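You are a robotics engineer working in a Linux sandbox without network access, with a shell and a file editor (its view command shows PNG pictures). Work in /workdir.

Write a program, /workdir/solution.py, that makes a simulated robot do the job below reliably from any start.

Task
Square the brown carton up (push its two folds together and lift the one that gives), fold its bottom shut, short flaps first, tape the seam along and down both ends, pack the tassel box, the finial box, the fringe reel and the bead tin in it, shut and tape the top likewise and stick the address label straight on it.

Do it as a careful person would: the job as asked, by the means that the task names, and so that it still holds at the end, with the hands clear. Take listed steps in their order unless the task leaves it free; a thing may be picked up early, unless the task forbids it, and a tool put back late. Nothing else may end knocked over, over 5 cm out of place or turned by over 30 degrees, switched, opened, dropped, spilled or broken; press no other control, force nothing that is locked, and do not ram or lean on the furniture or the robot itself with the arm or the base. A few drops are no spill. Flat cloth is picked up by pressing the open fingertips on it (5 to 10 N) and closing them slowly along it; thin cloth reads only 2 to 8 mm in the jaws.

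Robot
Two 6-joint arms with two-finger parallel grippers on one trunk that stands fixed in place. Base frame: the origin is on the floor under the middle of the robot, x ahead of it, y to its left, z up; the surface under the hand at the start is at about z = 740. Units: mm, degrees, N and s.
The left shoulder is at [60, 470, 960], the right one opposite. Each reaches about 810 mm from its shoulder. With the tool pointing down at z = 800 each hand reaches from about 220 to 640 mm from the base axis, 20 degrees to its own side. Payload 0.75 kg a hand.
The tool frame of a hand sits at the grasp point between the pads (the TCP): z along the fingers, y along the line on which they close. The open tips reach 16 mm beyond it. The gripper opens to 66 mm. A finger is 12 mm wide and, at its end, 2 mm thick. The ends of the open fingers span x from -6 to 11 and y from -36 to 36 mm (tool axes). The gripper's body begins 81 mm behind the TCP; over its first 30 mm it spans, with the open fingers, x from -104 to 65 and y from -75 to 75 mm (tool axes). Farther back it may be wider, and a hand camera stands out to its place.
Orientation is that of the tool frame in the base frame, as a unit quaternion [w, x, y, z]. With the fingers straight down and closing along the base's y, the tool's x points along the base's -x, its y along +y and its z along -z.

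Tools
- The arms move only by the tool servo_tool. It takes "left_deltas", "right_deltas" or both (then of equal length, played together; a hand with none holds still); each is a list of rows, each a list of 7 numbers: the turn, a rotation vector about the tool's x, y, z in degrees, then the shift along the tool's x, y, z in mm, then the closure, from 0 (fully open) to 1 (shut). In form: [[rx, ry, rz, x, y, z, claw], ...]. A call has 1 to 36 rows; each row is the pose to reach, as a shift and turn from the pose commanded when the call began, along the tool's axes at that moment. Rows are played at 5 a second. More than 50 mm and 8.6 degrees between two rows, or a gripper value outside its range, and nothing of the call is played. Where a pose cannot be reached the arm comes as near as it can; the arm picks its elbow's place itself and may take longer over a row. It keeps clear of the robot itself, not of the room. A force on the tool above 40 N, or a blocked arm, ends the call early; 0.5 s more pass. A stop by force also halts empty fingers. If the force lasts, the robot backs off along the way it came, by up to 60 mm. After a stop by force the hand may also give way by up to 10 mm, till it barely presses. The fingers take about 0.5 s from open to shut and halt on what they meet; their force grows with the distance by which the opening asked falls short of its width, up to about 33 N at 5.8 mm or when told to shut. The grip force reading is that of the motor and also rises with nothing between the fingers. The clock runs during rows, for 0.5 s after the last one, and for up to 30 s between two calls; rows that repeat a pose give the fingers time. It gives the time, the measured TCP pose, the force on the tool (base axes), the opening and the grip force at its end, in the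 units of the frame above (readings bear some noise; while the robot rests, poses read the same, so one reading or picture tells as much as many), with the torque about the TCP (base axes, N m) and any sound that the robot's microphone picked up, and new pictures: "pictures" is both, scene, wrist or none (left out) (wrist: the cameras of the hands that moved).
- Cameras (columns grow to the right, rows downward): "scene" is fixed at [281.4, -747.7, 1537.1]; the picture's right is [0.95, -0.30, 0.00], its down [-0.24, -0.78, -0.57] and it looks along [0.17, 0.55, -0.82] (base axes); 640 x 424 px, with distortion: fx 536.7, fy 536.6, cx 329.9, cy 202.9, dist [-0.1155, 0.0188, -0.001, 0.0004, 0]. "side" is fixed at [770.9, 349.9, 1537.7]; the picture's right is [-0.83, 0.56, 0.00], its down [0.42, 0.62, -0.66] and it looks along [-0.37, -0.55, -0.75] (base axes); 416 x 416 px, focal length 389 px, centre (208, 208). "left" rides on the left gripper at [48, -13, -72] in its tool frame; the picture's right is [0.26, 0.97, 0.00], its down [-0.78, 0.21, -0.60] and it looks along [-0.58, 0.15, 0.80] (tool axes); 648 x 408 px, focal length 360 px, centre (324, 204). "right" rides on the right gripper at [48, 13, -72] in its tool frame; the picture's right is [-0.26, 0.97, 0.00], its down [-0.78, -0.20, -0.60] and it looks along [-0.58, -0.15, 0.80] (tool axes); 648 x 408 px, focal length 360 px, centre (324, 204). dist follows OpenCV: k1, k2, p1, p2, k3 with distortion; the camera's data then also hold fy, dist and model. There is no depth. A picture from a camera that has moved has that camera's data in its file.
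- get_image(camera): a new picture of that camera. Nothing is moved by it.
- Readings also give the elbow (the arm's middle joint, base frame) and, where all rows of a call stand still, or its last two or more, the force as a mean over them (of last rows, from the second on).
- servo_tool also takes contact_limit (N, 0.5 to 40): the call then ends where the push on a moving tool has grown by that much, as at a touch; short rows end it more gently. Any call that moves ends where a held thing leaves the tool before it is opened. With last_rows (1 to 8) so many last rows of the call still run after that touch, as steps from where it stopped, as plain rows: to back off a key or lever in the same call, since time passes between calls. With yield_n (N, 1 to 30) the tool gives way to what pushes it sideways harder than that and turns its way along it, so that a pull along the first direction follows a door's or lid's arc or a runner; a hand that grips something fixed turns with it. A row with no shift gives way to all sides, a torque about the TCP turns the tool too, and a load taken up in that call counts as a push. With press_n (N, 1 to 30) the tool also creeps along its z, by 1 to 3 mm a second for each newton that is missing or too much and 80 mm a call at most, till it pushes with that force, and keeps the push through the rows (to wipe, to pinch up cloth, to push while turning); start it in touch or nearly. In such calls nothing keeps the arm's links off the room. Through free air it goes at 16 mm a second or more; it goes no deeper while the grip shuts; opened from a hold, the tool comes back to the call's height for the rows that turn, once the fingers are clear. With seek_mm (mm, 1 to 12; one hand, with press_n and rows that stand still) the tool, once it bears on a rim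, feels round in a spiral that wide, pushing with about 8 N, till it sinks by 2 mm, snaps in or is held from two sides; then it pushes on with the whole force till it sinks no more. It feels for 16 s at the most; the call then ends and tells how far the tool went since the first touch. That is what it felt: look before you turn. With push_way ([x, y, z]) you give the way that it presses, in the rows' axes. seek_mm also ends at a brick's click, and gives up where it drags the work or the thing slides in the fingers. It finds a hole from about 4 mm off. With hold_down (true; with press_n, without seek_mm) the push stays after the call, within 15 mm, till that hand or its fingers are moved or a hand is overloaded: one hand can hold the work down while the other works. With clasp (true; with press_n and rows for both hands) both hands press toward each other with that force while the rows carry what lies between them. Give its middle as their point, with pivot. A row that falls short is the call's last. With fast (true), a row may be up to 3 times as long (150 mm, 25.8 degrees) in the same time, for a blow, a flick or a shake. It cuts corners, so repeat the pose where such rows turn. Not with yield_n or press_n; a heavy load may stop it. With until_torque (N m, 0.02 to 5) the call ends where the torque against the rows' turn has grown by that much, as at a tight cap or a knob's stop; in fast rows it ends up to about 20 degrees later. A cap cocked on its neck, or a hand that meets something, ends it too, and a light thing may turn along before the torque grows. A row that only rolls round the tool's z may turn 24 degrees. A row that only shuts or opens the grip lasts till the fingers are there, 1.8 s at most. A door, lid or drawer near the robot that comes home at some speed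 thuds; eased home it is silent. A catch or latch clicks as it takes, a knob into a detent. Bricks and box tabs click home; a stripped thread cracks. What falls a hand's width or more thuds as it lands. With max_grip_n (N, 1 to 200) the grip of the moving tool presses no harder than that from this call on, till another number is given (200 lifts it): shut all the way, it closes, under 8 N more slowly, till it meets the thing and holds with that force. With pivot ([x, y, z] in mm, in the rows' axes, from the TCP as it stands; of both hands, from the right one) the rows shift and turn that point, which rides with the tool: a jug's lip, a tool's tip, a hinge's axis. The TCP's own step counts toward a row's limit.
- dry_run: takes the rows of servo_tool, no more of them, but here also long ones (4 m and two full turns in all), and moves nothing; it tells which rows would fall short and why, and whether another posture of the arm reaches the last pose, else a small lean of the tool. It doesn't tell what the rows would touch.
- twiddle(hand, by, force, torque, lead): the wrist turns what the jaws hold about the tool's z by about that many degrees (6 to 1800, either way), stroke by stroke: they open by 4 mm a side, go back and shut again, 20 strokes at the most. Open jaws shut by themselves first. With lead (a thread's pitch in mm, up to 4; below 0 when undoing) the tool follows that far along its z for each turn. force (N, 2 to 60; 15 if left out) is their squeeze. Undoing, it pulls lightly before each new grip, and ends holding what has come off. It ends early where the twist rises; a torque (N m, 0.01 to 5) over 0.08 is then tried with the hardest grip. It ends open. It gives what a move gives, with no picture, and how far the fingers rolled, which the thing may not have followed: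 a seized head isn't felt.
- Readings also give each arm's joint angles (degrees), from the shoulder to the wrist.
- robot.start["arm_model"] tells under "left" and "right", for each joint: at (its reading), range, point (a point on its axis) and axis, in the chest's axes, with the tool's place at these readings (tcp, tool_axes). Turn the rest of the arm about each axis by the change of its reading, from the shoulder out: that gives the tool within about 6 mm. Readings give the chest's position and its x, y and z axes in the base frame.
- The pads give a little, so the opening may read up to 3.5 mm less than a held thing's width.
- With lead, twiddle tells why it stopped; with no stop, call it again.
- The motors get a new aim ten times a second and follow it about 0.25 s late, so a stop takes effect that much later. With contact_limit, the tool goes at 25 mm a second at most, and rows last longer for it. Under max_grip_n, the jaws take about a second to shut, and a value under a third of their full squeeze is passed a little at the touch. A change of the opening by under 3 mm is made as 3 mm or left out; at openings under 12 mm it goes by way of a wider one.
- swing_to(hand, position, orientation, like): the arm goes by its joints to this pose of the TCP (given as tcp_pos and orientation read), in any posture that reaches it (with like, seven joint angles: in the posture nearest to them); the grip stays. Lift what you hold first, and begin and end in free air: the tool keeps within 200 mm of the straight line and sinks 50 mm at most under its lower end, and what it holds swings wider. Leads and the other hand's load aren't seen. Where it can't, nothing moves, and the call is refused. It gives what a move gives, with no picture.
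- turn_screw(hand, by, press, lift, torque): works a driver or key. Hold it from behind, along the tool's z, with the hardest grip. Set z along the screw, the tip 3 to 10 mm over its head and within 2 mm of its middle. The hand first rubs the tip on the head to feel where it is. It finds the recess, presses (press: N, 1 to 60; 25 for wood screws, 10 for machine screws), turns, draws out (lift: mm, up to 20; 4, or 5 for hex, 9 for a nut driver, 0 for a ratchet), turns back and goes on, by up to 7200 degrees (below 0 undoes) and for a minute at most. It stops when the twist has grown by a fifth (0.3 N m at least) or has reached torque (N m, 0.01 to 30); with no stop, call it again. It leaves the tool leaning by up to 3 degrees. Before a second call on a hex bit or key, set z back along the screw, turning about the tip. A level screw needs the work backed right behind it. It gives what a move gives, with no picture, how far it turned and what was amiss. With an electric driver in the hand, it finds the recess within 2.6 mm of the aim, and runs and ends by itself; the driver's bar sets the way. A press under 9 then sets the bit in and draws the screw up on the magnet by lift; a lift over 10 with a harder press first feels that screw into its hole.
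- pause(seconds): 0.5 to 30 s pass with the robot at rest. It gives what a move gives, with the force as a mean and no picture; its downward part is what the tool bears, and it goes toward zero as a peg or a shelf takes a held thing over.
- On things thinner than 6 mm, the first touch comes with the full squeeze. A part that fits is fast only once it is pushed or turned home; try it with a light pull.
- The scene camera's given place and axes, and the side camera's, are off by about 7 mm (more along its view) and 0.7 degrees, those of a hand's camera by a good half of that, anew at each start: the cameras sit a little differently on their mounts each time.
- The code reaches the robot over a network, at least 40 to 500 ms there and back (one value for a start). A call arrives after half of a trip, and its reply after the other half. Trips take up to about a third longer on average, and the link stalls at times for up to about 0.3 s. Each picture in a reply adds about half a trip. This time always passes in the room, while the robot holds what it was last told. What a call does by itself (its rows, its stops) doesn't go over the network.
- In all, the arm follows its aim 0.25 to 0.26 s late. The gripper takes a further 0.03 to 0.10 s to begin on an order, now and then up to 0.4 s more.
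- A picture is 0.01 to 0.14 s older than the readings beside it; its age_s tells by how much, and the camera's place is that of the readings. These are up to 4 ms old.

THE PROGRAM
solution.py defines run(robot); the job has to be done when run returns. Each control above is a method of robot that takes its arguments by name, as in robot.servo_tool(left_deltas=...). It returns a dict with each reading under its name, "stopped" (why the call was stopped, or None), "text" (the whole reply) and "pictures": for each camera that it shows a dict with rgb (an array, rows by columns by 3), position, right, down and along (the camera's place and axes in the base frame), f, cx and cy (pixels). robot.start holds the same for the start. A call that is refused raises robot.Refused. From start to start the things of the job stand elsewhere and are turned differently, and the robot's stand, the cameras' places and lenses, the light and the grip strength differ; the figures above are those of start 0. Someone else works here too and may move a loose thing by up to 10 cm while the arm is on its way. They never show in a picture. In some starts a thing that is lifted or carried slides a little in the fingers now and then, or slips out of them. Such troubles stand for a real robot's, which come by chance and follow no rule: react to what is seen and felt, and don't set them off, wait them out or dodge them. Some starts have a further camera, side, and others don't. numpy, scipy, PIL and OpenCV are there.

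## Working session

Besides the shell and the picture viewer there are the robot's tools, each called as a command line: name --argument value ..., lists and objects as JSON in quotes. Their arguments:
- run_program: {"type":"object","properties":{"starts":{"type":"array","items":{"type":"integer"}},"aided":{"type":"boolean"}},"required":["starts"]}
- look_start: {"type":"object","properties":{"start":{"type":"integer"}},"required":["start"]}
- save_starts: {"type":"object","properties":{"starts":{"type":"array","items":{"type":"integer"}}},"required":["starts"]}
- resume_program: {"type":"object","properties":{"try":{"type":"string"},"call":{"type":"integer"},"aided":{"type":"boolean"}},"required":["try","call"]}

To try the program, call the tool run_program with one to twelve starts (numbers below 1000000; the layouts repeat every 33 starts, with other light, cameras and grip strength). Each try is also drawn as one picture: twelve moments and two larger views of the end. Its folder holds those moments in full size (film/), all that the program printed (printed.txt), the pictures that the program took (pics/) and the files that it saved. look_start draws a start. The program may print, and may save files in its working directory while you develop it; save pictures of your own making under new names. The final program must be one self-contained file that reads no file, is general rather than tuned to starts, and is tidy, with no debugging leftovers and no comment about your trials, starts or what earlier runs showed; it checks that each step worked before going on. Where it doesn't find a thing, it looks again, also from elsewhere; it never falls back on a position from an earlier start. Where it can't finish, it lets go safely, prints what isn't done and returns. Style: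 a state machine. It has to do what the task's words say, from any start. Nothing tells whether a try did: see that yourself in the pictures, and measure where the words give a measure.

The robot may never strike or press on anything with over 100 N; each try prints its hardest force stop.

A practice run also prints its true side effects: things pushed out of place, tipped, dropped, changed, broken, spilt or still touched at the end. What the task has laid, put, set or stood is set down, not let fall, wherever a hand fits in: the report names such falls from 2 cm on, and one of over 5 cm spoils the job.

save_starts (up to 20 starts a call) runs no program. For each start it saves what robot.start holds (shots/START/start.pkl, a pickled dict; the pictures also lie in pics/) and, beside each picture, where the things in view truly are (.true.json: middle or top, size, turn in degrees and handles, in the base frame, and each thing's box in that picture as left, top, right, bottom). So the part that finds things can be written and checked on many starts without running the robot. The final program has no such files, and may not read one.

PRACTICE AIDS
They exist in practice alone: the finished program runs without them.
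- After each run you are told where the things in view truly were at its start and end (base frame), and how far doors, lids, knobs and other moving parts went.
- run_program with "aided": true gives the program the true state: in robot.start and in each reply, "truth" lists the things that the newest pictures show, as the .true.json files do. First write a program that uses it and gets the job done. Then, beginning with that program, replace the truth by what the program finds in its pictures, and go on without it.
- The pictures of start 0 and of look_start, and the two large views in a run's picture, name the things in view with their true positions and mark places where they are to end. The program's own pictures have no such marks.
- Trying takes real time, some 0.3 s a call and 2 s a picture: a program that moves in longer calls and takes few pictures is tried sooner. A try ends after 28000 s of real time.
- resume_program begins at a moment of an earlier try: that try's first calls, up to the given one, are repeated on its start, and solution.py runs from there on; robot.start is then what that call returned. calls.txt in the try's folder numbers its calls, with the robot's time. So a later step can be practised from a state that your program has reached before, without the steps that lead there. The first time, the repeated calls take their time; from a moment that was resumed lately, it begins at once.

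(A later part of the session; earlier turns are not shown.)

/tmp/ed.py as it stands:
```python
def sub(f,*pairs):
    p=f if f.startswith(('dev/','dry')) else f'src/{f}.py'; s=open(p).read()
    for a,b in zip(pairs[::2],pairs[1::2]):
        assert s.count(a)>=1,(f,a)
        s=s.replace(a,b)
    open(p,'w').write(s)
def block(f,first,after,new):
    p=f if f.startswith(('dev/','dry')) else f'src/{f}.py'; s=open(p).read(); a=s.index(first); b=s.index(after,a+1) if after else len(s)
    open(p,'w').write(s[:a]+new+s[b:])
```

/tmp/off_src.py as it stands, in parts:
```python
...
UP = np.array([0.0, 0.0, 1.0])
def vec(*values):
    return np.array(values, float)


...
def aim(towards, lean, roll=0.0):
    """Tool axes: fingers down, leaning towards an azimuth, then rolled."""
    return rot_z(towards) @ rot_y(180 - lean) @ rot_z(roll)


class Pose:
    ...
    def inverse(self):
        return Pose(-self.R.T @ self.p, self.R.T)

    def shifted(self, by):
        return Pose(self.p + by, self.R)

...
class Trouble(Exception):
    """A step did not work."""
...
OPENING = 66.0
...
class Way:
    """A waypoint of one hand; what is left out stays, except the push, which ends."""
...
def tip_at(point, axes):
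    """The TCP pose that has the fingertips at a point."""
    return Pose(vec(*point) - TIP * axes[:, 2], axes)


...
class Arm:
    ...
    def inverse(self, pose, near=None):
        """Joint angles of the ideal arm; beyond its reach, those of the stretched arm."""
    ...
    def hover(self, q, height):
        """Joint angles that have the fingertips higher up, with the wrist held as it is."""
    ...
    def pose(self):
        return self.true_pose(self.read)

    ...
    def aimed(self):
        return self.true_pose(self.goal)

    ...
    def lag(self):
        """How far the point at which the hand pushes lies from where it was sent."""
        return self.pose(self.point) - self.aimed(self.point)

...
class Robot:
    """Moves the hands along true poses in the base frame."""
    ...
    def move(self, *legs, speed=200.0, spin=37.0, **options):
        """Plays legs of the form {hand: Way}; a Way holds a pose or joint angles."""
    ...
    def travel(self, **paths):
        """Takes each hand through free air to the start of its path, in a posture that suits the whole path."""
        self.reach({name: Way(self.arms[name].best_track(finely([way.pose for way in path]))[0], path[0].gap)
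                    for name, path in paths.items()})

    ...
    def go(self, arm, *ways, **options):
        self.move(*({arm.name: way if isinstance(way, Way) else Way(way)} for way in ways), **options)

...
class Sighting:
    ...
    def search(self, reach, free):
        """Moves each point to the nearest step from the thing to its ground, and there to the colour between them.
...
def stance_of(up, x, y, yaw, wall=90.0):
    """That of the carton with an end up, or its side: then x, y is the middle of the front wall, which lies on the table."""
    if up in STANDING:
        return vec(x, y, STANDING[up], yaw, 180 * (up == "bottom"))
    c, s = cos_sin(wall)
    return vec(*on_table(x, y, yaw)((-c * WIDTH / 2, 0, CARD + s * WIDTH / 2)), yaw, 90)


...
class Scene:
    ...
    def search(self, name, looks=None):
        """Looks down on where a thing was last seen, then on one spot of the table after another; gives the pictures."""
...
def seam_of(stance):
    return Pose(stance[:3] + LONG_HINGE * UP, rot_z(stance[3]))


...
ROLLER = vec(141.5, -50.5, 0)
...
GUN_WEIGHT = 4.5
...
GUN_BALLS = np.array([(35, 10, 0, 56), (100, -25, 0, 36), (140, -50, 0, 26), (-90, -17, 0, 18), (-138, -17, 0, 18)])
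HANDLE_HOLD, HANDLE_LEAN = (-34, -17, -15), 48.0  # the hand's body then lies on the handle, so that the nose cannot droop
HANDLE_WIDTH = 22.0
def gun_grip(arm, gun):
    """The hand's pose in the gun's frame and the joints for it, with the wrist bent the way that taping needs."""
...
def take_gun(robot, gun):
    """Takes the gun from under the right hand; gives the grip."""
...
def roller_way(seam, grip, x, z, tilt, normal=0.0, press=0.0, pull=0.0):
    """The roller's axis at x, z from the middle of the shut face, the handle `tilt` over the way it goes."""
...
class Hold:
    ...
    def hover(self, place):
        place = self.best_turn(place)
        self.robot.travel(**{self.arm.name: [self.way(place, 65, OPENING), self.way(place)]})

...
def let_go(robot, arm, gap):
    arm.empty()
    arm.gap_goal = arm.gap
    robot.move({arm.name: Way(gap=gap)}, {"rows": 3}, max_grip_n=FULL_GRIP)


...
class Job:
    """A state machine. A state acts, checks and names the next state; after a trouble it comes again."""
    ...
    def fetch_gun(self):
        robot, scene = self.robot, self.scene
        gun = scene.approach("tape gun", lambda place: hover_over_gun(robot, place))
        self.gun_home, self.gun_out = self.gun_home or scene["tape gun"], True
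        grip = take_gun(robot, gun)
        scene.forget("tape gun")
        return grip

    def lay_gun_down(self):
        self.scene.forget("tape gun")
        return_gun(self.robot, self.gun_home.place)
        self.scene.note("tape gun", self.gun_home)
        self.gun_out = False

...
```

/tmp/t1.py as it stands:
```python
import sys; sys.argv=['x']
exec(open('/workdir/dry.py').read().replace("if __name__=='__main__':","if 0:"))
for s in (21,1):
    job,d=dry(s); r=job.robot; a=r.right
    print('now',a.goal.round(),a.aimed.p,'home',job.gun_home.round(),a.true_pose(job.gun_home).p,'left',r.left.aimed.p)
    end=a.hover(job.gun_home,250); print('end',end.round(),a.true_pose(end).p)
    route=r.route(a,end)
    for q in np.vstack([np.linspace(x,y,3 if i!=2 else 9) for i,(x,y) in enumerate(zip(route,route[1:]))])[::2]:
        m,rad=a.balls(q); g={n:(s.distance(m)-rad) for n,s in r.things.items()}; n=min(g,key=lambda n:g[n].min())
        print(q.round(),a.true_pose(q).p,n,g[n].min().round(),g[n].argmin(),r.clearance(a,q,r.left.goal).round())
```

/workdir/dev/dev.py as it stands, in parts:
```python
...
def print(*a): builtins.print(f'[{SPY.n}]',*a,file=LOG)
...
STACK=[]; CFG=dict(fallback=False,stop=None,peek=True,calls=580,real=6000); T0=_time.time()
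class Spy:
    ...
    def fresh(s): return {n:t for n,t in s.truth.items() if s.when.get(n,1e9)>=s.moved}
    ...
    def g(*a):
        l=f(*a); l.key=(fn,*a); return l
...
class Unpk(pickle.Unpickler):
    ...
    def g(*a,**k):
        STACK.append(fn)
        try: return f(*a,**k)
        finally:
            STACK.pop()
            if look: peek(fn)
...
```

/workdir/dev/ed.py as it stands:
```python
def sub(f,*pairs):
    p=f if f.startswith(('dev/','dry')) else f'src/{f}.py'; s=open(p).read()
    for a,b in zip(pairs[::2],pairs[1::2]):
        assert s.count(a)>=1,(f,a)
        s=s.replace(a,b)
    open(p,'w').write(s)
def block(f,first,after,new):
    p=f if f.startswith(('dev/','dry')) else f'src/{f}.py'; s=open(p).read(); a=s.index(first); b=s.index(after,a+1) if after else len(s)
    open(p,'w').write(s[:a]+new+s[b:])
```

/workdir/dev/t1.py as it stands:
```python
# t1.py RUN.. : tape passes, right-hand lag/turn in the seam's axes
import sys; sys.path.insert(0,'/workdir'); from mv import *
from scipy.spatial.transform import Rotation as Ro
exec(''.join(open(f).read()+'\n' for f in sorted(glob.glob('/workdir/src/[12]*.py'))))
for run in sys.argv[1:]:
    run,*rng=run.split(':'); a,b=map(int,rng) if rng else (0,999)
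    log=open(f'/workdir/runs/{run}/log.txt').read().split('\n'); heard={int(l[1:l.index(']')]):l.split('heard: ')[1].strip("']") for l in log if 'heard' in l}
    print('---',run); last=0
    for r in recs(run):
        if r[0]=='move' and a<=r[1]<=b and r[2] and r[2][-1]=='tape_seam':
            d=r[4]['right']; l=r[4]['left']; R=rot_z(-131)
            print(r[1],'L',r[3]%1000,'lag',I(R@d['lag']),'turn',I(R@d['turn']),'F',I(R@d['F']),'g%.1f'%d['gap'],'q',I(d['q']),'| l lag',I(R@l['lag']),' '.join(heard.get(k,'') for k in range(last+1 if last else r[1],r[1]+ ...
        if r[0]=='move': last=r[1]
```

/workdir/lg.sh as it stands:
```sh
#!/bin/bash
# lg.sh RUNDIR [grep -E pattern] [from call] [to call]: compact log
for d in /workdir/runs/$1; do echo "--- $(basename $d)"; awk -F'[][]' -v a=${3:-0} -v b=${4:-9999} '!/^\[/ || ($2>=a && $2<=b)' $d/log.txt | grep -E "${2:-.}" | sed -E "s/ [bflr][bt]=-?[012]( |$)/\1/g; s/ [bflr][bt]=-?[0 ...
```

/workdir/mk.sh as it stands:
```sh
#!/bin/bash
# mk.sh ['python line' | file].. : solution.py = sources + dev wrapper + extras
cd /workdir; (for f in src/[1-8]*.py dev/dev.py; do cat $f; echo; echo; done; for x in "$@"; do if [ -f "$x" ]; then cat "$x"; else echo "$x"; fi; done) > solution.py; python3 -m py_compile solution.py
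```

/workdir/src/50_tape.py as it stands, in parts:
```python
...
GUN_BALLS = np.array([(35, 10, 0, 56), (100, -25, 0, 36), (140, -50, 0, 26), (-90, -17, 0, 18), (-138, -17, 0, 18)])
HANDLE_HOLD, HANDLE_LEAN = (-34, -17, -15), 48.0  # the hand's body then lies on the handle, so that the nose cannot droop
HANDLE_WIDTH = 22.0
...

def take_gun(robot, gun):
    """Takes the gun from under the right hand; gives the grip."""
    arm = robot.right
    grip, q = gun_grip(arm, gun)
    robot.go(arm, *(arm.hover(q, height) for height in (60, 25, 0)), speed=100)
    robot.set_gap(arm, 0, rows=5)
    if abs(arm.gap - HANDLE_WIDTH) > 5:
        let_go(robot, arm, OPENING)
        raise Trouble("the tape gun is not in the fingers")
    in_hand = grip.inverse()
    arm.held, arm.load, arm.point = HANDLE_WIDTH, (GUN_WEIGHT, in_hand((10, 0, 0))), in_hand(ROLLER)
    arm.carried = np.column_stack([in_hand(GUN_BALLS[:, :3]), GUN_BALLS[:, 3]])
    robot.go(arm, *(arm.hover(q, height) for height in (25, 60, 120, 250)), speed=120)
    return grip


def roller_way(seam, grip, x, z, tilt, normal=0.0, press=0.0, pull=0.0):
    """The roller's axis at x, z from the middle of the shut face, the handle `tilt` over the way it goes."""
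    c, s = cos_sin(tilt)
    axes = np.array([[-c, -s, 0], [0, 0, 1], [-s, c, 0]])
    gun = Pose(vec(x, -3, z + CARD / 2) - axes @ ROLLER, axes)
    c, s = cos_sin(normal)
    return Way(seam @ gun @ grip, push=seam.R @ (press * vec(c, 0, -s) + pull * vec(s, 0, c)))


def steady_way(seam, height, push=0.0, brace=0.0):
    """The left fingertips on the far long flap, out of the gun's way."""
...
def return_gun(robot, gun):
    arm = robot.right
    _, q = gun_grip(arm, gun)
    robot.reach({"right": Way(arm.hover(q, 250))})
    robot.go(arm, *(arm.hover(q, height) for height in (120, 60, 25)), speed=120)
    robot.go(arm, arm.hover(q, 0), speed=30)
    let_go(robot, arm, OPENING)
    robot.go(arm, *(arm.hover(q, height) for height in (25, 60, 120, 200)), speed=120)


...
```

View /workdir/v/a.png

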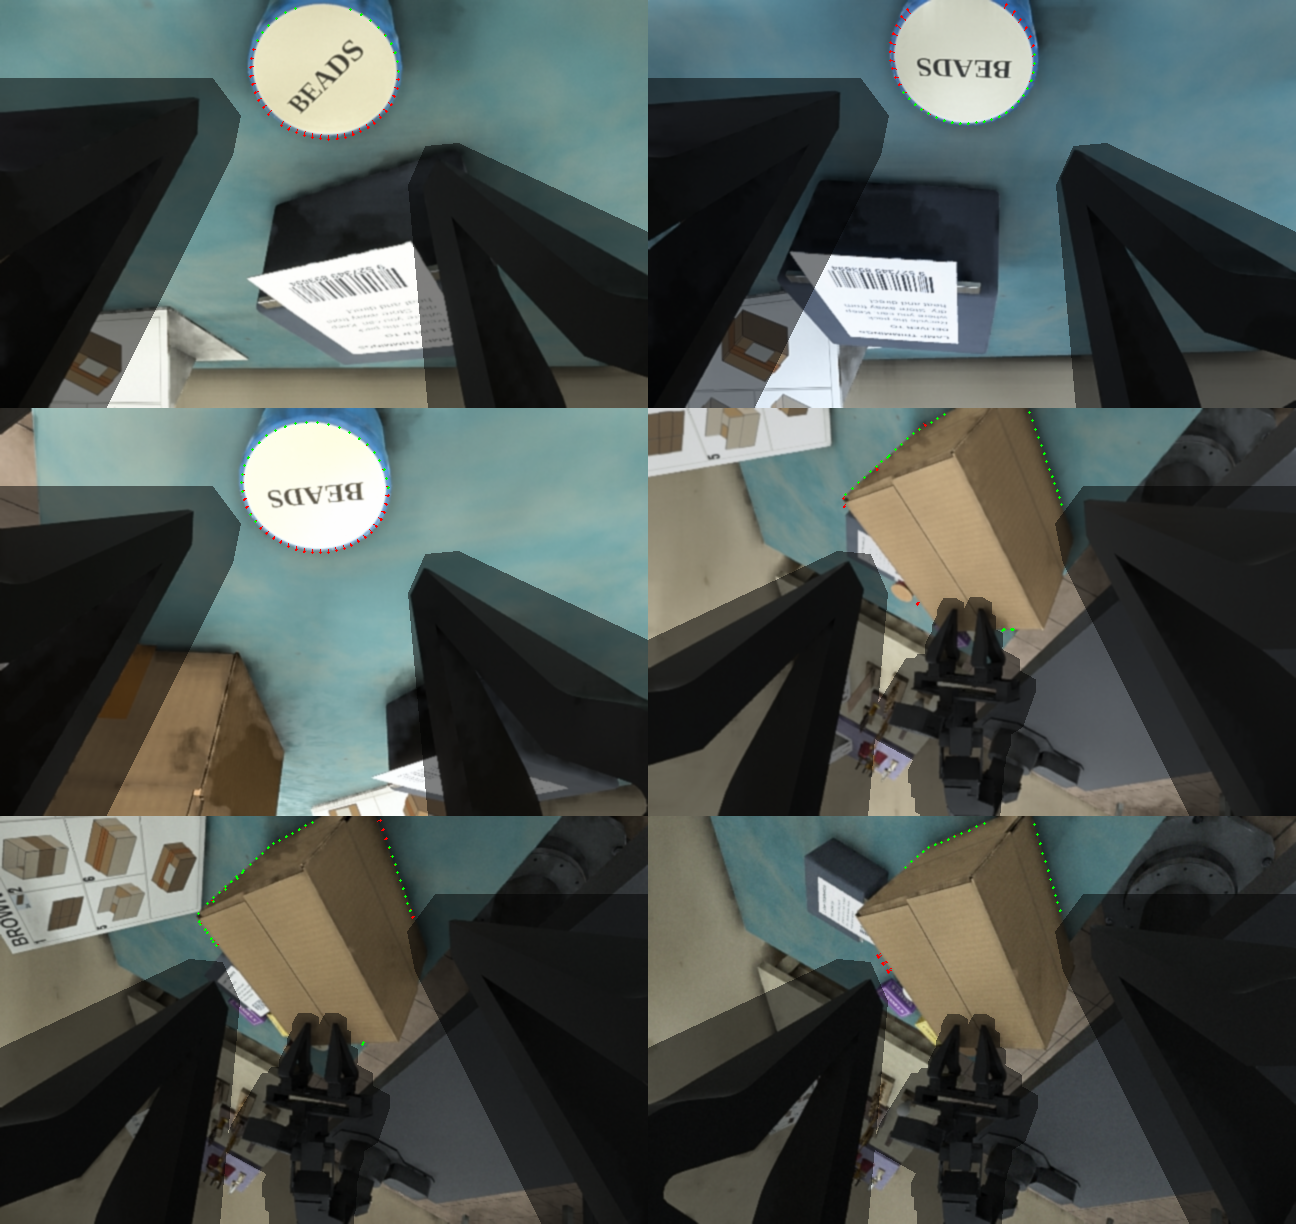

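```bash
cd /workdir && cat src/40_carton.py; ./lg.sh 068_start11 . 100 200 | grep -v "VISION\|rip"; python3 dev/t1.py 068_start11:170:182
```

```text
# ---------------------------------------------------------------- handling the carton
# The seam's frame: origin amid the upper opening at the long flaps' hinges, x along the seam, z up.

CLASP = 12.0  # N
CREASE = 9.0  # N at the fingertips that fold a long flap
HOLDING, ASTRIDE = 23.0, 42.0  # N and mm between the fingers that hold both long flaps down
SPRUNG = 50.0  # degrees at which a long flap comes to rest once it has been folded
BOTTOM_SEAM = Pose(-LONG_HINGE * UP, rot_x(180))  # in the carton's frame
CRADLE = 22.0  # degrees from the carton's length at which a hand meets a corner


def seam_of(stance):
    return Pose(stance[:3] + LONG_HINGE * UP, rot_z(stance[3]))


def raised(way, by):
    return Way(way.pose.shifted(by * UP), gap=way.gap)


def drag_carton(robot, start, stops):
    """Presses on the flat carton and draws it over the table, from its place by these others; turning it takes both hands."""
    def leg(place, height, push=0.0):
        spot = (-200 if turning else (LENGTH - FLAT_LENGTH) / 2, 0, height)
        ways = {"right": Way(on_table(*place) @ tip_at(spot, aim(30 - start[2], 0)), OPENING, -push * UP),
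                "left": stop_way(on_table(*place), -30, height - 3, push)}
        return {name: ways[name] for name in HANDS if turning or name == "right"}

    left, end = robot.left, stops[-1]
    q = left.best_track([stop_way(on_table(*start), -30).pose])[0]
    turning = abs(end[2] - start[2]) > 3 and min(left.room(q), robot.clearance(left, q, leave_out=("carton", "table"))) > 5
    robot.travel(**{name: [leg(place, height)[name] for place, height in ((start, 60), (start, 10), (end, 10))] for name in leg(start, 0)})
    robot.move(leg(start, 11), leg(start, 9, 9), *(leg(stop, 9, 9) for stop in stops), leg(end, 14), speed=60, spin=15)
    robot.move(leg(end, 70))


def stop_way(place, out=0.0, height=0.0, down=0.0, push=0.0):
    """The left hand as a stop at the lying carton's left fold."""
    return Way(tip_at(place((LENGTH / 2 + 2 + out, 0, 3 + height)), aim(-85, 38, -90)), 0, -down * UP - push * place.R[:, 0])


def fold_point(angle, inset, up):
    """A point by the lying carton's right fold, with the wall at an angle."""
    c, s = cos_sin(angle)
    return vec(inset - LENGTH / 2 - WIDTH * c, 0, WIDTH * s + up - 2)


def start_folds(robot, place, wall, force):
    """Pushes the folds together and lifts the right one, till the creases have given.

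    Only a push that goes through the creases opens them, so the left fingertip
    stands on the table and the right fingers are rocked as they push.
    """
    def fold(angle, inset=0.0, lean=0.0, push=0.0, up=0.0):
        return Way(place @ tip_at(fold_point(angle, inset - 4, up), aim(0, lean, 90)), 0, push * place.R[:, 0])

    right = robot.right
    rising = [fold(angle, np.interp(angle, (20, 80), (0, 12)), -5, np.interp(angle, (20, 30, 50), (force, 13, 5)), -4)
              for angle in range(22, 83, 5)]
    robot.travel(left=[stop_way(place, 20, 60), stop_way(place)], right=[fold(wall, -20, 5, up=60), fold(wall), *rising])
    robot.move({"left": stop_way(place, 11, 16), "right": fold(wall, -20, 5, up=16), "speed": 90},
               {"left": stop_way(place, 6), "right": fold(wall, -18, 5)}, {"left": stop_way(place)},
               {"left": stop_way(place, down=12), "rows": 3}, {"right": fold(wall, 4, 6)},
               {"left": stop_way(place, 0, 0, 12, 0.85 * force), "right": fold(wall, 0, 6, force), "rows": 5}, speed=40)
    robot.go(right, fold(wall + 7, 0, 6, force), fold(wall + 11, 0, -11, force), fold(wall + 14, 0, 2, force), speed=30, spin=12)
    robot.move({"right": rising[0]}, {"left": stop_way(place, 0, 0, 12, 4), "right": rising[1]},
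               *({"right": way} for way in rising[2:6]), speed=60)
    given = (right.aimed.p - right.pose.p) @ place.R[:, 0] < 15
    back = rising[6:] + rising[:4:-1] if given else rising[4::-1] + [fold(wall)]
    robot.go(right, *(Way(way.pose) for way in back), speed=100)
    robot.move({"left": stop_way(place, 8, 15), "right": Way(right.aimed.shifted(-50 * given * place.R[:, 0] - 10 * place.R[:, 0]))},
               {"left": stop_way(place, 30, 80), "right": Way(fold(wall, -20, up=150).pose)}, speed=100)


def square_carton(robot, place, wall):
    """Takes the right fold between the fingertips and lifts it well past upright, as the creases spring back."""
    def fold(angle, inset, up, lean=25.0, push=0.0):
        axes = aim(0, lean, 90)
        return Way(place @ tip_at(fold_point(angle, inset, up) + 30 * np.sign(axes[2, 1]) * axes[:, 1], axes), 60, -push * UP)

    left, right = robot.left, robot.right
    lifting = [fold(angle, 12, -4) for angle in np.linspace(wall + 4, 92, 14)]
    over = [fold(92, 8, -10, 10, 10), *(fold(angle, 8, 3, 3, 10) for angle in (100, 108, 116, 124, 131))]
    robot.travel(left=[stop_way(place, 20, 60), stop_way(place)], right=[fold(wall, -20, 60), *lifting, *over])
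    robot.move({"left": stop_way(place, 11, 16), "right": fold(wall, -20, 16), "speed": 90},
               {"left": stop_way(place, 8), "right": fold(wall, -16, -5)},
               {"left": stop_way(place, 2), "right": fold(wall, 0, -5)},
               {"left": stop_way(place, 2, 0, 6), "right": fold(wall, 10, -5)}, speed=40)
    robot.go(right, *lifting[:2], speed=40)
    robot.go(right, *lifting[2:], over[0], speed=90)
    robot.go(left, stop_way(place, 8, 8), stop_way(place, 60, 30), stop_way(place, 100, 150))
    robot.go(right, *over[1:], speed=70)
    robot.go(right, *(over[-1].pose.shifted(place.R @ step) for step in ((-5, 0, 0), (-70, 0, 50), (-110, 0, 100))), speed=80)


def carry_carton(robot, start, end, height, way, styles, force, wide=25.0):
    """Takes the carton between both hands from one stance to the other; each hand holds in the style that suits it."""
    def worth(arm, style):
        track = arm.best_track([way(arm, carton, 0, *style) for carton in (first, *between[::2], last)])
        free = min(robot.clearance(arm, q, leave_out=("carton",)) for q in track)
        measures = vec(arm.track_room(track), 0.7 * free, np.abs(track[:, 4]).min() - 5)
        return min(*measures, 15) + np.minimum(measures, 40).sum() / 100

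    def both(carton, push=0.0, out=0.0, **pace):
        poses = {name: way(arm, carton, out, *chosen[name]) for name, arm in robot.arms.items()}
        across = unit(poses["right"]((0, 0, TIP)) - poses["left"]((0, 0, TIP)))
        return {"left": Way(poses["left"], OPENING, push * across), "right": Way(poses["right"], OPENING, -push * across), **pace}

    first, last = pose_of(start), pose_of(end)
    count = int(np.max(np.abs(end - start) / (14, 14, np.inf, 5.5, 5.5))) + 2
    between = [pose_of(vec(x, y, height, yaw, roll)) for x, y, _, yaw, roll in np.linspace(start, end, count)]
    chosen = {name: max(styles, key=lambda style: worth(arm, style)) for name, arm in robot.arms.items()}
    carrying = [both(carton, force) for carton in between]
    robot.travel(**{name: [leg[name] for leg in (both(first, out=wide), *carrying, both(last))] for name in HANDS})
    robot.move(both(first, speed=40), both(first, force, rows=3), both(between[0], force, speed=80), *carrying[1:],
               both(last.shifted(min(height - end[2], 15) * UP), force, speed=100), both(last, force, speed=30),
               both(last, rows=3), both(last, out=25, speed=50))


def turn_carton(robot, start, end, twists, spot, wide=25.0):
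    """Clasps the carton at a spot (y, z) of its end walls, lifts it and turns it about its length.

    Only fingers that are nearly square to the wall bear on their rubber; the twists are about the carton's x.
    """
    def way(arm, carton, out, roll, twist):
        point = (-arm.side * (LENGTH / 2 + CARD + 1 + out), *spot)
        downward = (carton.R @ rot_x(twist))[2, 2]
        return carton @ tip_at(point, rot_x(twist) @ aim(90 - 90 * arm.side, 90 - 12 * downward, roll))

    carry_carton(robot, start, end, 925, way, list(product((0, 180), twists)), CLASP, wide)


def slide_carton(robot, start, end):
    """Cradles two opposite corners of the standing carton between open fingers and slides it over the table."""
    def way(arm, carton, out, pitch, roll):
        hand = Pose(carton.p + 28 * UP, rot_z(carton.yaw + 90 + 90 * arm.side))
        c, s = cos_sin(CRADLE)
        corner = vec(LENGTH / 2 + CARD, -WIDTH / 2 - CARD, 0)
        point = corner + OPENING / 2 * vec(-s, c, 0) + (out + 6 * cos_sin(pitch)[1]) * heading(-CRADLE)
        return hand @ tip_at(point, aim(180 - CRADLE, 90 - pitch, roll))

    carry_carton(robot, start, end, start[2], way, list(product((15, 24, 32, 38), (0, 180))), 3)


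def flap_way(seam, inward, angle, radius, axes, off, gap, push=0.0, along=0.0):
    """Fingertips on the outside of the flap that folds towards the azimuth `inward` of the seam's frame."""
    n = heading(inward)
    hinge = -n * LENGTH / 2 + (SHORT_HINGE - LONG_HINGE) * UP if inward % 180 == 0 else -n * WIDTH / 2
    c, s = cos_sin(angle)
    outward = s * UP - c * n
    point = hinge + radius * (s * n + c * UP) + (CARD + off) * outward + vec(along, 0, 0)
    return Way(seam @ tip_at(point, axes), gap=gap, push=-push * seam.R @ outward)


def fold_short_flaps(robot, seam, limp, across):
    """Bends both short flaps right down inside, so that they spring back to about level; tells whether they gave.

    A limp carton would shear away between slippery fingers, so these then start square to the flaps, on their rubber.
    The hands only just pass between the long flaps; they keep `across` from the middle.
    """
    def both(angle, off=None, push=1.0):
        lean = np.interp(angle, (0, 57, 90, 170), (92 if limp else 35, 35, 30, 1))
        off = np.interp(angle, (0, 60, 170), (0 if limp else 3, 3, 4)) if off is None else off
        push *= np.interp(angle, (0, 25), (0, 6))
        return {"left": flap_way(seam @ Pose((0, across, 0)), 180, angle, 50, aim(180, lean), off, 60, push),
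                "right": flap_way(seam @ Pose((0, across, 0)), 0, angle, 50, aim(0, lean, 180), off, 60, push)}

    above = {name: raised(way, 75) for name, way in both(0, 35).items()}
    down = [both(angle) for angle in (*range(0, 166, 15), 170)]
    robot.travel(**{name: [above[name], *(leg[name] for leg in down)] for name in HANDS})
    robot.move(both(0, 20))
    robot.move(*down, {"rows": 3}, speed=50, spin=20)
    bent = all(arm.lag[2] < 12 for arm in robot.arms.values())
    robot.move(*(both(angle, push=0) for angle in range(150, 59, -15)),
               {name: raised(way, 80) for name, way in both(60).items()}, speed=90)
    return bent


def long_way(seam, name, angle, radius=62, push=0.0, off=4.0):
    """The left hand works on the far long flap, the right hand on the near one, where it makes room at last."""
    if name == "left":
        return flap_way(seam, 90, angle, radius, aim(152, 50), off, 0, push, 45)
    return flap_way(seam, -90, angle, radius, aim(-50, 55), off, 0, push, np.interp(angle, (50, 90), (45, -5)))


def hold_way(seam, height, gap, push=0.0, across=0.0):
    """The left fingertips astride the seam, on both long flaps."""
    return Way(seam @ tip_at((50, across, height + 7), aim(180, 40)), gap=gap, push=-push * UP)


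def fold_long_flaps(robot, seam, rests):
    """Each hand folds a long flap from its angle of rest, while the other one backs the carton up at the wall across.

    The angles of rest are brought up to date. Then the left hand alone holds both flaps down.
    """
    def both(name, angle, off=4.0):
        other = HANDS[name == "left"]
        push = CREASE * np.clip((angle - rests[name]) / 20, 0, 1)
        return {name: long_way(seam, name, angle, 62, push, off), other: long_way(seam, other, 0, -8, push * cos_sin(angle)[0], off)}

    def fold(name):
        robot.move(*(both(name, angle) for angle in (0, 10, 20, 35, 50, 65, 78, 90)), speed=40)
        if robot.arms[name].lag[2] > 12:
            raise Trouble("a long flap does not fold")
        rests[name] = SPRUNG

    left = robot.left
    above = {name: long_way(seam, name, 0, 125, off=25) for name in HANDS}
    work = [both(name, angle) for name in HANDS for angle in (0, 45, 90)]
    robot.travel(left=[above["left"], *(leg["left"] for leg in work), hold_way(seam, 0, ASTRIDE)],
                 right=[above["right"], *(leg["right"] for leg in work)])
    robot.move(both("left", 0, 15), speed=120)
    fold("left")
    robot.move({"left": long_way(seam, "left", 70, push=4)}, {"left": long_way(seam, "left", 45)},
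               {"left": long_way(seam, "left", 15, 50, off=12), "right": long_way(seam, "right", 0, 0, off=15)},
               both("right", 0, 15), speed=90)
    fold("right")
    robot.go(left, long_way(seam, "left", 0, 0, off=15), long_way(seam, "left", 0, 85, off=15), hold_way(seam, 75, OPENING, 0, -12), speed=110)
    robot.go(left, hold_way(seam, 45, OPENING, 0, -10), hold_way(seam, 20, 54, 5, 2), hold_way(seam, 0, ASTRIDE, 10, 9), speed=50)
    right = long_way(seam, "right", 90)
    robot.move({"left": hold_way(seam, 0, ASTRIDE, HOLDING, 9), "right": right, "rows": 4},
               {"right": Way(right.pose.shifted(seam.R @ vec(-60, 50, 100)))})
    if left.lag[2] > 12:
        raise Trouble("the long flaps do not stay down")


def hold_down(robot, seam):
    """Sets the left fingertips on the carton that is already shut."""
    robot.travel(left=[hold_way(seam, 70, ASTRIDE), hold_way(seam, 0, ASTRIDE)])
    robot.move({"left": hold_way(seam, 0, ASTRIDE)}, {"left": hold_way(seam, 0, ASTRIDE, HOLDING), "rows": 4}, speed=60)


def is_shut(shot, seam):
    """Shut flaps are evenly bright, while those that have sprung up leave a dark gap."""
    face = np.stack(np.meshgrid(np.arange(-105.0, -20, 3), np.arange(-70.0, 70), CARD), -1)[:, :, 0]
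    across = np.median(shot.colours(shot.project(seam(face))).mean(2), axis=1)
    across = np.median(sliding_window_view(across, 11), axis=1)
    return across.min() > 0.55 * np.median(across)
--- 068_start11
102 after turn_carton: bottom 370 -82 106 lt=-0 lw=88
102 == stand_up bottom t=205
107 see carton 368.2 -79.4 105.3 91.1 -0.4 0. 2.5 -0.3 off -1.2 0.6 -1.
107 == fold_short bottom t=217
113 after fold_short_flaps: bottom 370 -82 107 lb=92 lw=88 rb=86
113 fold_short_flaps True
116 see carton 367.8 -79.2 106.3 90.8 -0.5 91.1 2.3 90.2 off -1.2 0.2 -1.
116 == fold_long bottom t=242
122 after slide_carton: bottom 392 -161 133 lb=92 lw=88 rb=86
127 see carton 389.9 -158.8 133.5 92.3 -1.2 90.1 0.9 90. off -1.2 0.1 0.2
137 after fold_long_flaps: bottom 401 -176 137 bb=90 bt=-4 fb=90 lb=92 lw=92 rb=90
137 == tape bottom t=297
139 see carton NOT FOUND off None bottom 401 -176 137 bb=90 bt=-4 fb=90 ft=6 lb=92 lw=92 rb=90
141 see carton NOT FOUND off None bottom 401 -176 137 bb=90 bt=-4 fb=90 ft=6 lb=92 lw=92 rb=90
143 see carton NOT FOUND off None bottom 401 -176 137 bb=90 bt=-4 fb=90 ft=6 lb=92 lw=92 rb=90
145 see carton 399.5 -175.4 136.7 87.9 50.2 90. 49.3 90. off -0.8 -1.4 -0.6
145 is_shut False
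145 see carton 399.5 -175.4 136.7 87.9 50.2 90. 49.3 90. off -0.8 -1.4 -0.6
145 tape: the long flaps are not shut
150 == tape bottom t=314
150 == put_gun_back bottom t=314
150 == check_tape bottom t=314
153 see carton 400.3 -154.5 135.4 90.5 51.9 90. 52. 90. off -1.9 0.1 0.1
153 is_shut False
153 see carton 400.3 -154.5 135.4 90.5 52. 90. 52. 90. off -1.9 0.2 0.2
153 == fold_long bottom t=318
163 after fold_long_flaps: bottom 409 -167 142 bb=90 bt=-3 fb=90 lb=92 lw=92 rb=90
163 == tape bottom t=343
165 see carton 410.3 -158.9 142.3 87.4 90. 90.1 88. 90. off 2. 5.4 -0.
165 is_shut True
165 see carton 410.3 -159.1 142.3 87.4 90. 90.1 88.3 90. off 2. 5.3 0.
169 see tape gun 547.6 -628.8 -10.9 off 0.2 -1.2 -0.2 
179 ! tape_seam stopped in row 22 right hand: the arm was blocked; 
181 after tape_seam: bottom 408 -168 142 bb=90 fb=90 lb=92 lw=92 rb=90
181 tape: stopped in row 22 right hand: the arm was blocked; 
186 == tape bottom t=395
186 == put_gun_back bottom t=395
188 ! return_gun heard: snap
193 == check_tape bottom t=416
197 see carton 406.7 -160.6 141.8 87.8 89. 89.9 88.8 89.9 off -0.6 1.7 -0.5
197 is_shut True
197 see carton 406.7 -160.6 141.8 87.8 88.9 89.9 88.8 89.9 off -0.6 1.7 -0.5
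197 tape_share 0.06896551724137931
--- 068_start11
173 L 523 lag -2 -1 -12 turn 1 -1 -0 F -6 -7 -3 g21.7 q 1 42 19 45 98 -32 | l lag -1 -7 2 
174 L 528 lag 0 0 1 turn -1 1 1 F 1 -1 -1 g21.7 q -4 62 17 59 96 -33 | l lag -1 -7 2 
175 L 371 lag 0 0 -1 turn 0 0 0 F 1 4 -4 g22.0 q -4 63 14 62 98 -29 | l lag -1 -7 2 rip
176 L 528 lag -9 2 -6 turn 0 1 -1 F -0 4 -4 g23.2 q -6 65 14 67 101 -24 | l lag -0 -4 2 rip
177 L 528 lag -1 -2 -2 turn -1 0 0 F 1 1 -11 g22.0 q -3 61 9 65 101 -21 | l lag -0 -6 1 rip, rip
178 L 528 lag -1 24 28 turn 16 -4 2 F -1 -4 -8 g21.7 q 21 44 2 18 109 -28 | l lag -0 -6 1 
179 L 378 lag 0 0 0 turn 0 0 0 F 1 2 -8 g21.7 q 21 45 4 18 109 -28 | l lag 0 0 0 
```

```bash
cd /workdir && cat > dev/t3.py <<'E'
import re,glob,sys,numpy as np
D={'bottom':[],'top':[]}
for d in sorted(glob.glob('/workdir/runs/'+sys.argv[1])):
    last=None
    for l in open(d+'/log.txt'):
        m=re.search(r'(bottom|top) (-?\d+) (-?\d+) (\d+) z',l)
        if m:
            v=np.array(list(map(int,m.groups()[1:])))
            if 'after '+sys.argv[2] in l: D[m[1]].append((d[-2:],last,v-last))
            last=v
for k,L in D.items(): print(k,'; '.join(f"{s}:{a[0]},{a[1]},{a[2]}>{b[0]:+},{b[1]:+},{b[2]:+}" for s,a,b in L))
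E
python3 dev/t3.py '068_*' fold_long; python3 dev/t3.py '068_*' tape_seam; python3 dev/t3.py '068_*' stick_label; cat src/80_places.py
```

```text
bottom t0:390,-164,132>+12,-12,+4; t0:390,-163,133>+8,-11,+5; 11:392,-161,133>+9,-15,+4; 11:403,-157,135>+6,-10,+7; 18:393,-158,133>+3,-12,+2; 19:385,-164,132>+9,-10,+5; 19:385,-163,131>+3,-10,+5; t2:388,-158,132>+12,-14,+6; 20:376,-138,132>+12,-14,+6; 20:375,-138,132>+5,-12,+5; 21:391,-157,133>+6,-11,+3; t3:393,-165,131>+9,-9,+4; t5:388,-157,133>+8,-13,+3; t9:393,-156,133>+5,-13,+2
top t0:392,-162,132>+12,-9,+6; 11:394,-161,132>+12,-7,+6; 18:394,-156,132>+14,-7,+7; 19:385,-161,131>+10,-6,+4; t2:387,-158,132>+4,-7,+3; 20:376,-135,130>+12,-9,+6; t3:392,-164,131>+14,-6,+6; t5:389,-157,131>+13,-8,+7; t9:394,-155,133>+13,-6,+6
bottom t0:401,-176,136>+1,+0,+1; t0:398,-174,138>+3,+2,+0; 11:409,-167,142>-1,-1,+0; 11:393,-163,133>+0,+2,+0; 18:396,-170,135>+3,+4,+0; 19:388,-173,136>+5,+4,+0; 19:386,-164,131>-2,+4,+0; t2:400,-172,138>+2,+4,+1; t2:387,-160,132>+0,+0,+0; t2:387,-160,132>+1,+1,+0; 20:388,-152,138>+0,+2,+0; 20:380,-150,137>+3,+4,+0; 20:377,-137,131>+1,+0,+0; 21:397,-168,136>+4,+4,+0; 21:401,-164,136>+0,+0,+0; 21:401,-164,136>+0,+0,+0; t3:402,-174,135>+3,+4,+0; t3:405,-170,135>+1,+0,+0; t3:406,-170,135>+0,+2,+0; t5:396,-170,136>+3,+2,+0; t9:398,-169,135>+4,+3,+0
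top t0:404,-171,138>+0,-1,+0; 11:406,-168,138>+2,-3,+1; 18:408,-163,139>+0,+0,+0; 19:395,-167,135>+0,+0,+0; t2:391,-165,135>+0,+0,+0; t2:391,-165,135>+0,+0,+0; t2:391,-165,135>+0,+0,+0; 20:388,-144,136>+0,+0,+0; t3:406,-170,137>+0,+0,+0; t3:393,-165,132>+0,+0,+0; t5:402,-165,138>+0,-1,+0; t9:407,-161,139>+0,+0,+0
bottom 
top t0:404,-172,138>+0,+1,+0; 11:393,-212,132>+0,+0,+0; 18:408,-163,139>+0,+0,+0; 19:395,-167,135>-1,+1,+0; 20:388,-144,136>+0,+0,+0; t3:393,-165,132>+0,+0,+0; t5:402,-166,138>+0,+0,+0
# ---------------------------------------------------------------- where the work is done
# A place is x, y and yaw. A zone is a patch of the table in the frame of a place.

STANDING_PLACE = vec(368, -82, 105)  # near enough for the left hand to bend a short flap in
PACKING_PLACE = vec(360, -72, 122)  # near enough for it to reach the floor


def zone(x, y, length, width):
    return block((x, y, 0), (length, width, 0))


FOOT = zone(0, 0, LENGTH + 2 * CARD, WIDTH + 2 * CARD)
FLAT_FOOT = zone((LENGTH - FLAT_LENGTH) / 2, 0, FLAT_LENGTH, 2 * (LONG_HINGE + FLAP))
OPENING_ZONES = (FLAT_FOOT, zone(145, 0, 50, 272), zone(200, 10, 165, 80), zone(-315, 0, 50, 40))
STOP_CAMERA_ZONE = zone(195, -55, 50, 100)
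TURNING_ZONES = (zone(0, 0, 247, 250), zone(0, 0, 600, 110))
CLOSING_ZONES = (FOOT, zone(195, -118, 110, 90), zone(-195, 118, 110, 90))
PACKING_ZONE = zone(0, 0, 247 + 110, 177 + 110)


def area(*outlines):
    """The cells of the map that lie within convex outlines."""
    return covered(MAP.shape[:2], [(points[:, :2] - MAP[0, 0, :2]) / CELL for points in outlines])


def zones_at(place, *zones):
    return [on_table(*place)(patch) for patch in zones]


def swept(patch, places):
    """The outlines that a zone sweeps on its way from place to place."""
    return [np.vstack([on_table(*place)(patch) for place in np.linspace(a, b, 4)]) for a, b in zip(places, places[1:])]


def room_round(taken):
    """How far each cell lies from those that are taken; below 0 within them."""
    outside, inside = (cv2.distanceTransform(np.uint8(mask), cv2.DIST_L2, 5) for mask in (~taken, taken))
    return CELL * (outside - inside)


def table_in(shots, things):
    """The cells of the map that belong to the table's top."""
    _, share = tint_maps(shots, TABLE, ("table",), things)
    patches = cv2.morphologyEx(np.uint8(share > 0.6), cv2.MORPH_OPEN, np.ones((7, 7), np.uint8))
    _, labels = cv2.connectedComponents(patches)
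    sizes = np.bincount(labels.ravel())
    return area(MAP[(labels > 0) & (sizes[labels] > sizes[1:].max() / 5)])


class Plan:
    """Places for the carton that keep it and the hands off the things that stay."""

    def __init__(self, scene):
        self.scene = scene
        edges = [scene.robot.things[name].distance(MAP.reshape(-1, 3) + (TABLE + 70) * UP) < 0 for name in ("platform", "leaflet")]
        standing = area(*scene["label"].parts(), *scene["tape gun"].parts())
        self.room = room_round(standing | np.any(edges, axis=0).reshape(standing.shape))
        self.closing = self.choose((392, -160, 131), (380, 392, 404), range(-180, -134, 5), CLOSING_ZONES)
        self.turning = self.choose((388, -150, 100), (368, 378, 388, 400), range(-240, -89, 10), TURNING_ZONES)
        self.opening = scene["carton"].values[:3].copy()
        self.drag = []

    def clearance(self, outlines):
        return self.room[area(*outlines)].min()

    def choose(self, wish, xs, ys, zones):
        return max((vec(x, y, wish[2]) for x, y in product(xs, ys)),
                   key=lambda place: min(self.clearance(zones_at(place, *zones)), 20) - np.linalg.norm(place - wish) / 12)

    def choose_opening(self):
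        """Where the flat carton is squared up, and the places on its way there."""
        def worth(place):
            reach = left.room(left.joints_for(stop_way(on_table(*place)).pose))
            free = self.clearance(zones_at(place, *OPENING_ZONES, STOP_CAMERA_ZONE))
            return min(free, 3 * (reach - 14), 440 - place[0], place[1] + 260, -40 - place[1], 20)

        left, now = self.scene.robot.left, self.scene["carton"].values[:3].copy()
        places = product(range(370, 421, 10), range(-250, -49, 10), (now[2], 88, 96, 104))
        best = max((vec(*place) for place in places), key=lambda place: worth(place) - np.linalg.norm((place - now) * (1, 1, 8)) / 100)
        self.opening, self.drag = now, []
        if worth(now) < worth(best) - 12:
            corners = (best, vec(best[0], *now[1:]), vec(now[0], best[1], now[2]), vec(*best[:2], now[2]))
            corner = max(corners, key=lambda corner: min(self.clearance(swept(FLAT_FOOT, (now, corner, best))), 10))
            self.opening, self.drag = best, [corner, best]

    def claimed(self):
        """The cells that the carton and the hands on it will need."""
        return area(*swept(FLAT_FOOT, (self.scene["carton"].values[:3], *self.drag)),
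                    *zones_at(self.opening, *OPENING_ZONES), *zones_at(self.turning, *TURNING_ZONES[1:]),
                    *swept(FOOT, (self.opening, STANDING_PLACE, self.closing, self.turning, PACKING_PLACE, self.closing)),
                    *zones_at(PACKING_PLACE, PACKING_ZONE))

    def in_the_way(self):
        """The goods that lie where the work will be, from left to right."""
        claimed = self.claimed()
        names = [name for name in GOODS if name in self.scene.things and claimed[area(*self.scene[name].parts())].any()]
        return sorted(names, key=lambda name: -self.scene[name].values[1])

    def parking(self, name, start, table, arm):
        """A free place for a good within the left hand's easy reach, with room for the fingers on either side."""
        robot, (length, width, _) = self.scene.robot, GOODS[name]
        things = area(*(part for thing in self.scene.others(name) for part in thing.parts()))
        rooms = [room_round(things) - 12, room_round(~table) - 5, self.room - 25]
        if arm is robot.left:
            rooms.append(room_round(self.claimed()) + 5)
        near, far, off = (np.linalg.norm(MAP[..., :2] - point[:2], axis=2)
                          for point in (robot.left.shoulder, arm.shoulder, start))
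        options = []
        for yaw in range(-90, 90, 15):
            foot = covered((49, 49), [on_table(0, 0, yaw)(zone(0, 0, *size))[:, :2] / CELL + 24
                                      for size in ((0.9 * length, width), (20, width + 25))])
            worth = np.min([cv2.erode(np.float32(np.min(rooms, axis=0)), np.uint8(foot)), near - 230, 570 - near, 590 - far,
                            MAP[..., 0] - 285], axis=0)
            _, most, _, (column, row) = cv2.minMaxLoc(np.minimum(worth, 15) - off / 60)
            askew = abs(wrap(yaw - azimuth(MAP[row, column] - arm.shoulder), 180))
            options.append((most - askew / 20, vec(*MAP[row, column, :2], yaw)))
        return max(options, key=lambda option: option[0])[1]
```

```bash
cd /workdir && python3 - <<'E'
exec(open('dev/ed.py').read())
sub('50_tape','''HANDLE_HOLD, HANDLE_LEAN = (-34, -17, -15), 48.0  # the hand's body then lies on the handle, so that the nose cannot droop''',
'''HANDLE_HOLD, HANDLE_LEAN = (-41, -17, -24), 48.0  # the fingertips on the table''')
block('50_tape','def take_gun','def roller_way','''def take_gun(robot, gun):
    """Takes the gun from under the right hand; gives the grip.

    The hand feels for the table first: its body then lies on the handle, so that the nose cannot droop.
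    """
    arm = robot.right
    grip, q = gun_grip(arm, gun)
    robot.go(arm, *(arm.hover(q, height) for height in (60, 25)), speed=100)
    robot.move({"right": Way(q)}, {"right": Way(push=-9 * UP), "rows": 3}, {"rows": 1}, speed=40)
    touch = arm.aimed.shifted(arm.lag[2] * UP)
    try:
        robot.move({"right": Way(touch, push=-1.5 * UP), "rows": 2}, {"right": Way(gap=20, push=-1.5 * UP), "rows": 6},
                   {"right": Way(gap=0)}, {"rows": 4})
        if abs(arm.gap - HANDLE_WIDTH) > 5:
            raise Trouble("the tape gun is not in the fingers")
    except Trouble:
        let_go(robot, arm, OPENING)
        raise
    in_hand = grip.inverse()
    arm.held, arm.load, arm.point = HANDLE_WIDTH, (GUN_WEIGHT, in_hand((10, 0, 0))), in_hand(ROLLER)
    arm.carried = np.column_stack([in_hand(GUN_BALLS[:, :3]), GUN_BALLS[:, 3]])
    robot.go(arm, *(arm.hover(q, height) for height in (25, 60, 120, 250)), speed=120)
    return grip


''')
sub('50_tape','''    robot.go(arm, arm.hover(q, 0), speed=30)
    let_go''','''    robot.go(arm, Way(q, push=-3 * UP), speed=30)
    let_go''')
E
cat > dev/x2.py <<'E'
def look_truth():
    for c in ('scene','side'):
        if c in SPY.start['pictures']: SPY.get_image(camera=c)
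    return SPY.fresh()
def gun_err(robot,grip,tag):
    T=look_truth(); g=T.get('red tape gun'); P=robot.right.pose@grip.inverse()
    if not g: return print(tag,'gun not in view')
    d=P.R.T@(vec(*g['centre'])-P.p)
    print('G',tag,g['centre'],g['yaw'],'off',d,'tilt',g.get('tilt'),'pred %.1f'%np.degrees(np.arccos(P.R[2,2])),'gap %.1f'%robot.right.gap,'lag',robot.right.lag,'Fz %.0f'%robot.right.force[2])
def exp(job):
    global HANDLE_LEAN
    robot=job.robot; arm=robot.right
    _m=Robot.move
    def mv(s,*a,**k):
        _m(s,*a,**k)
        if STACK[-1:]==['take_gun'] and arm.pose.p[2]<765: gun_err(robot,tip_at(HANDLE_HOLD,aim(0,HANDLE_LEAN,180)),'low')
    Robot.move=mv
    for HANDLE_LEAN in (48,45,51):
        grip=job.fetch_gun(); seam=seam_of(stance_of('bottom',392,-160,131))
        robot.travel(right=[roller_way(seam,grip,-20,140,85)]); gun_err(robot,grip,f'UP{HANDLE_LEAN}')
        job.lay_gun_down()
    raise Stop
exp.__name__='exp'; Job.make_room=exp
E
./mk.sh dev/x2.py
```

```text
(no output)
```

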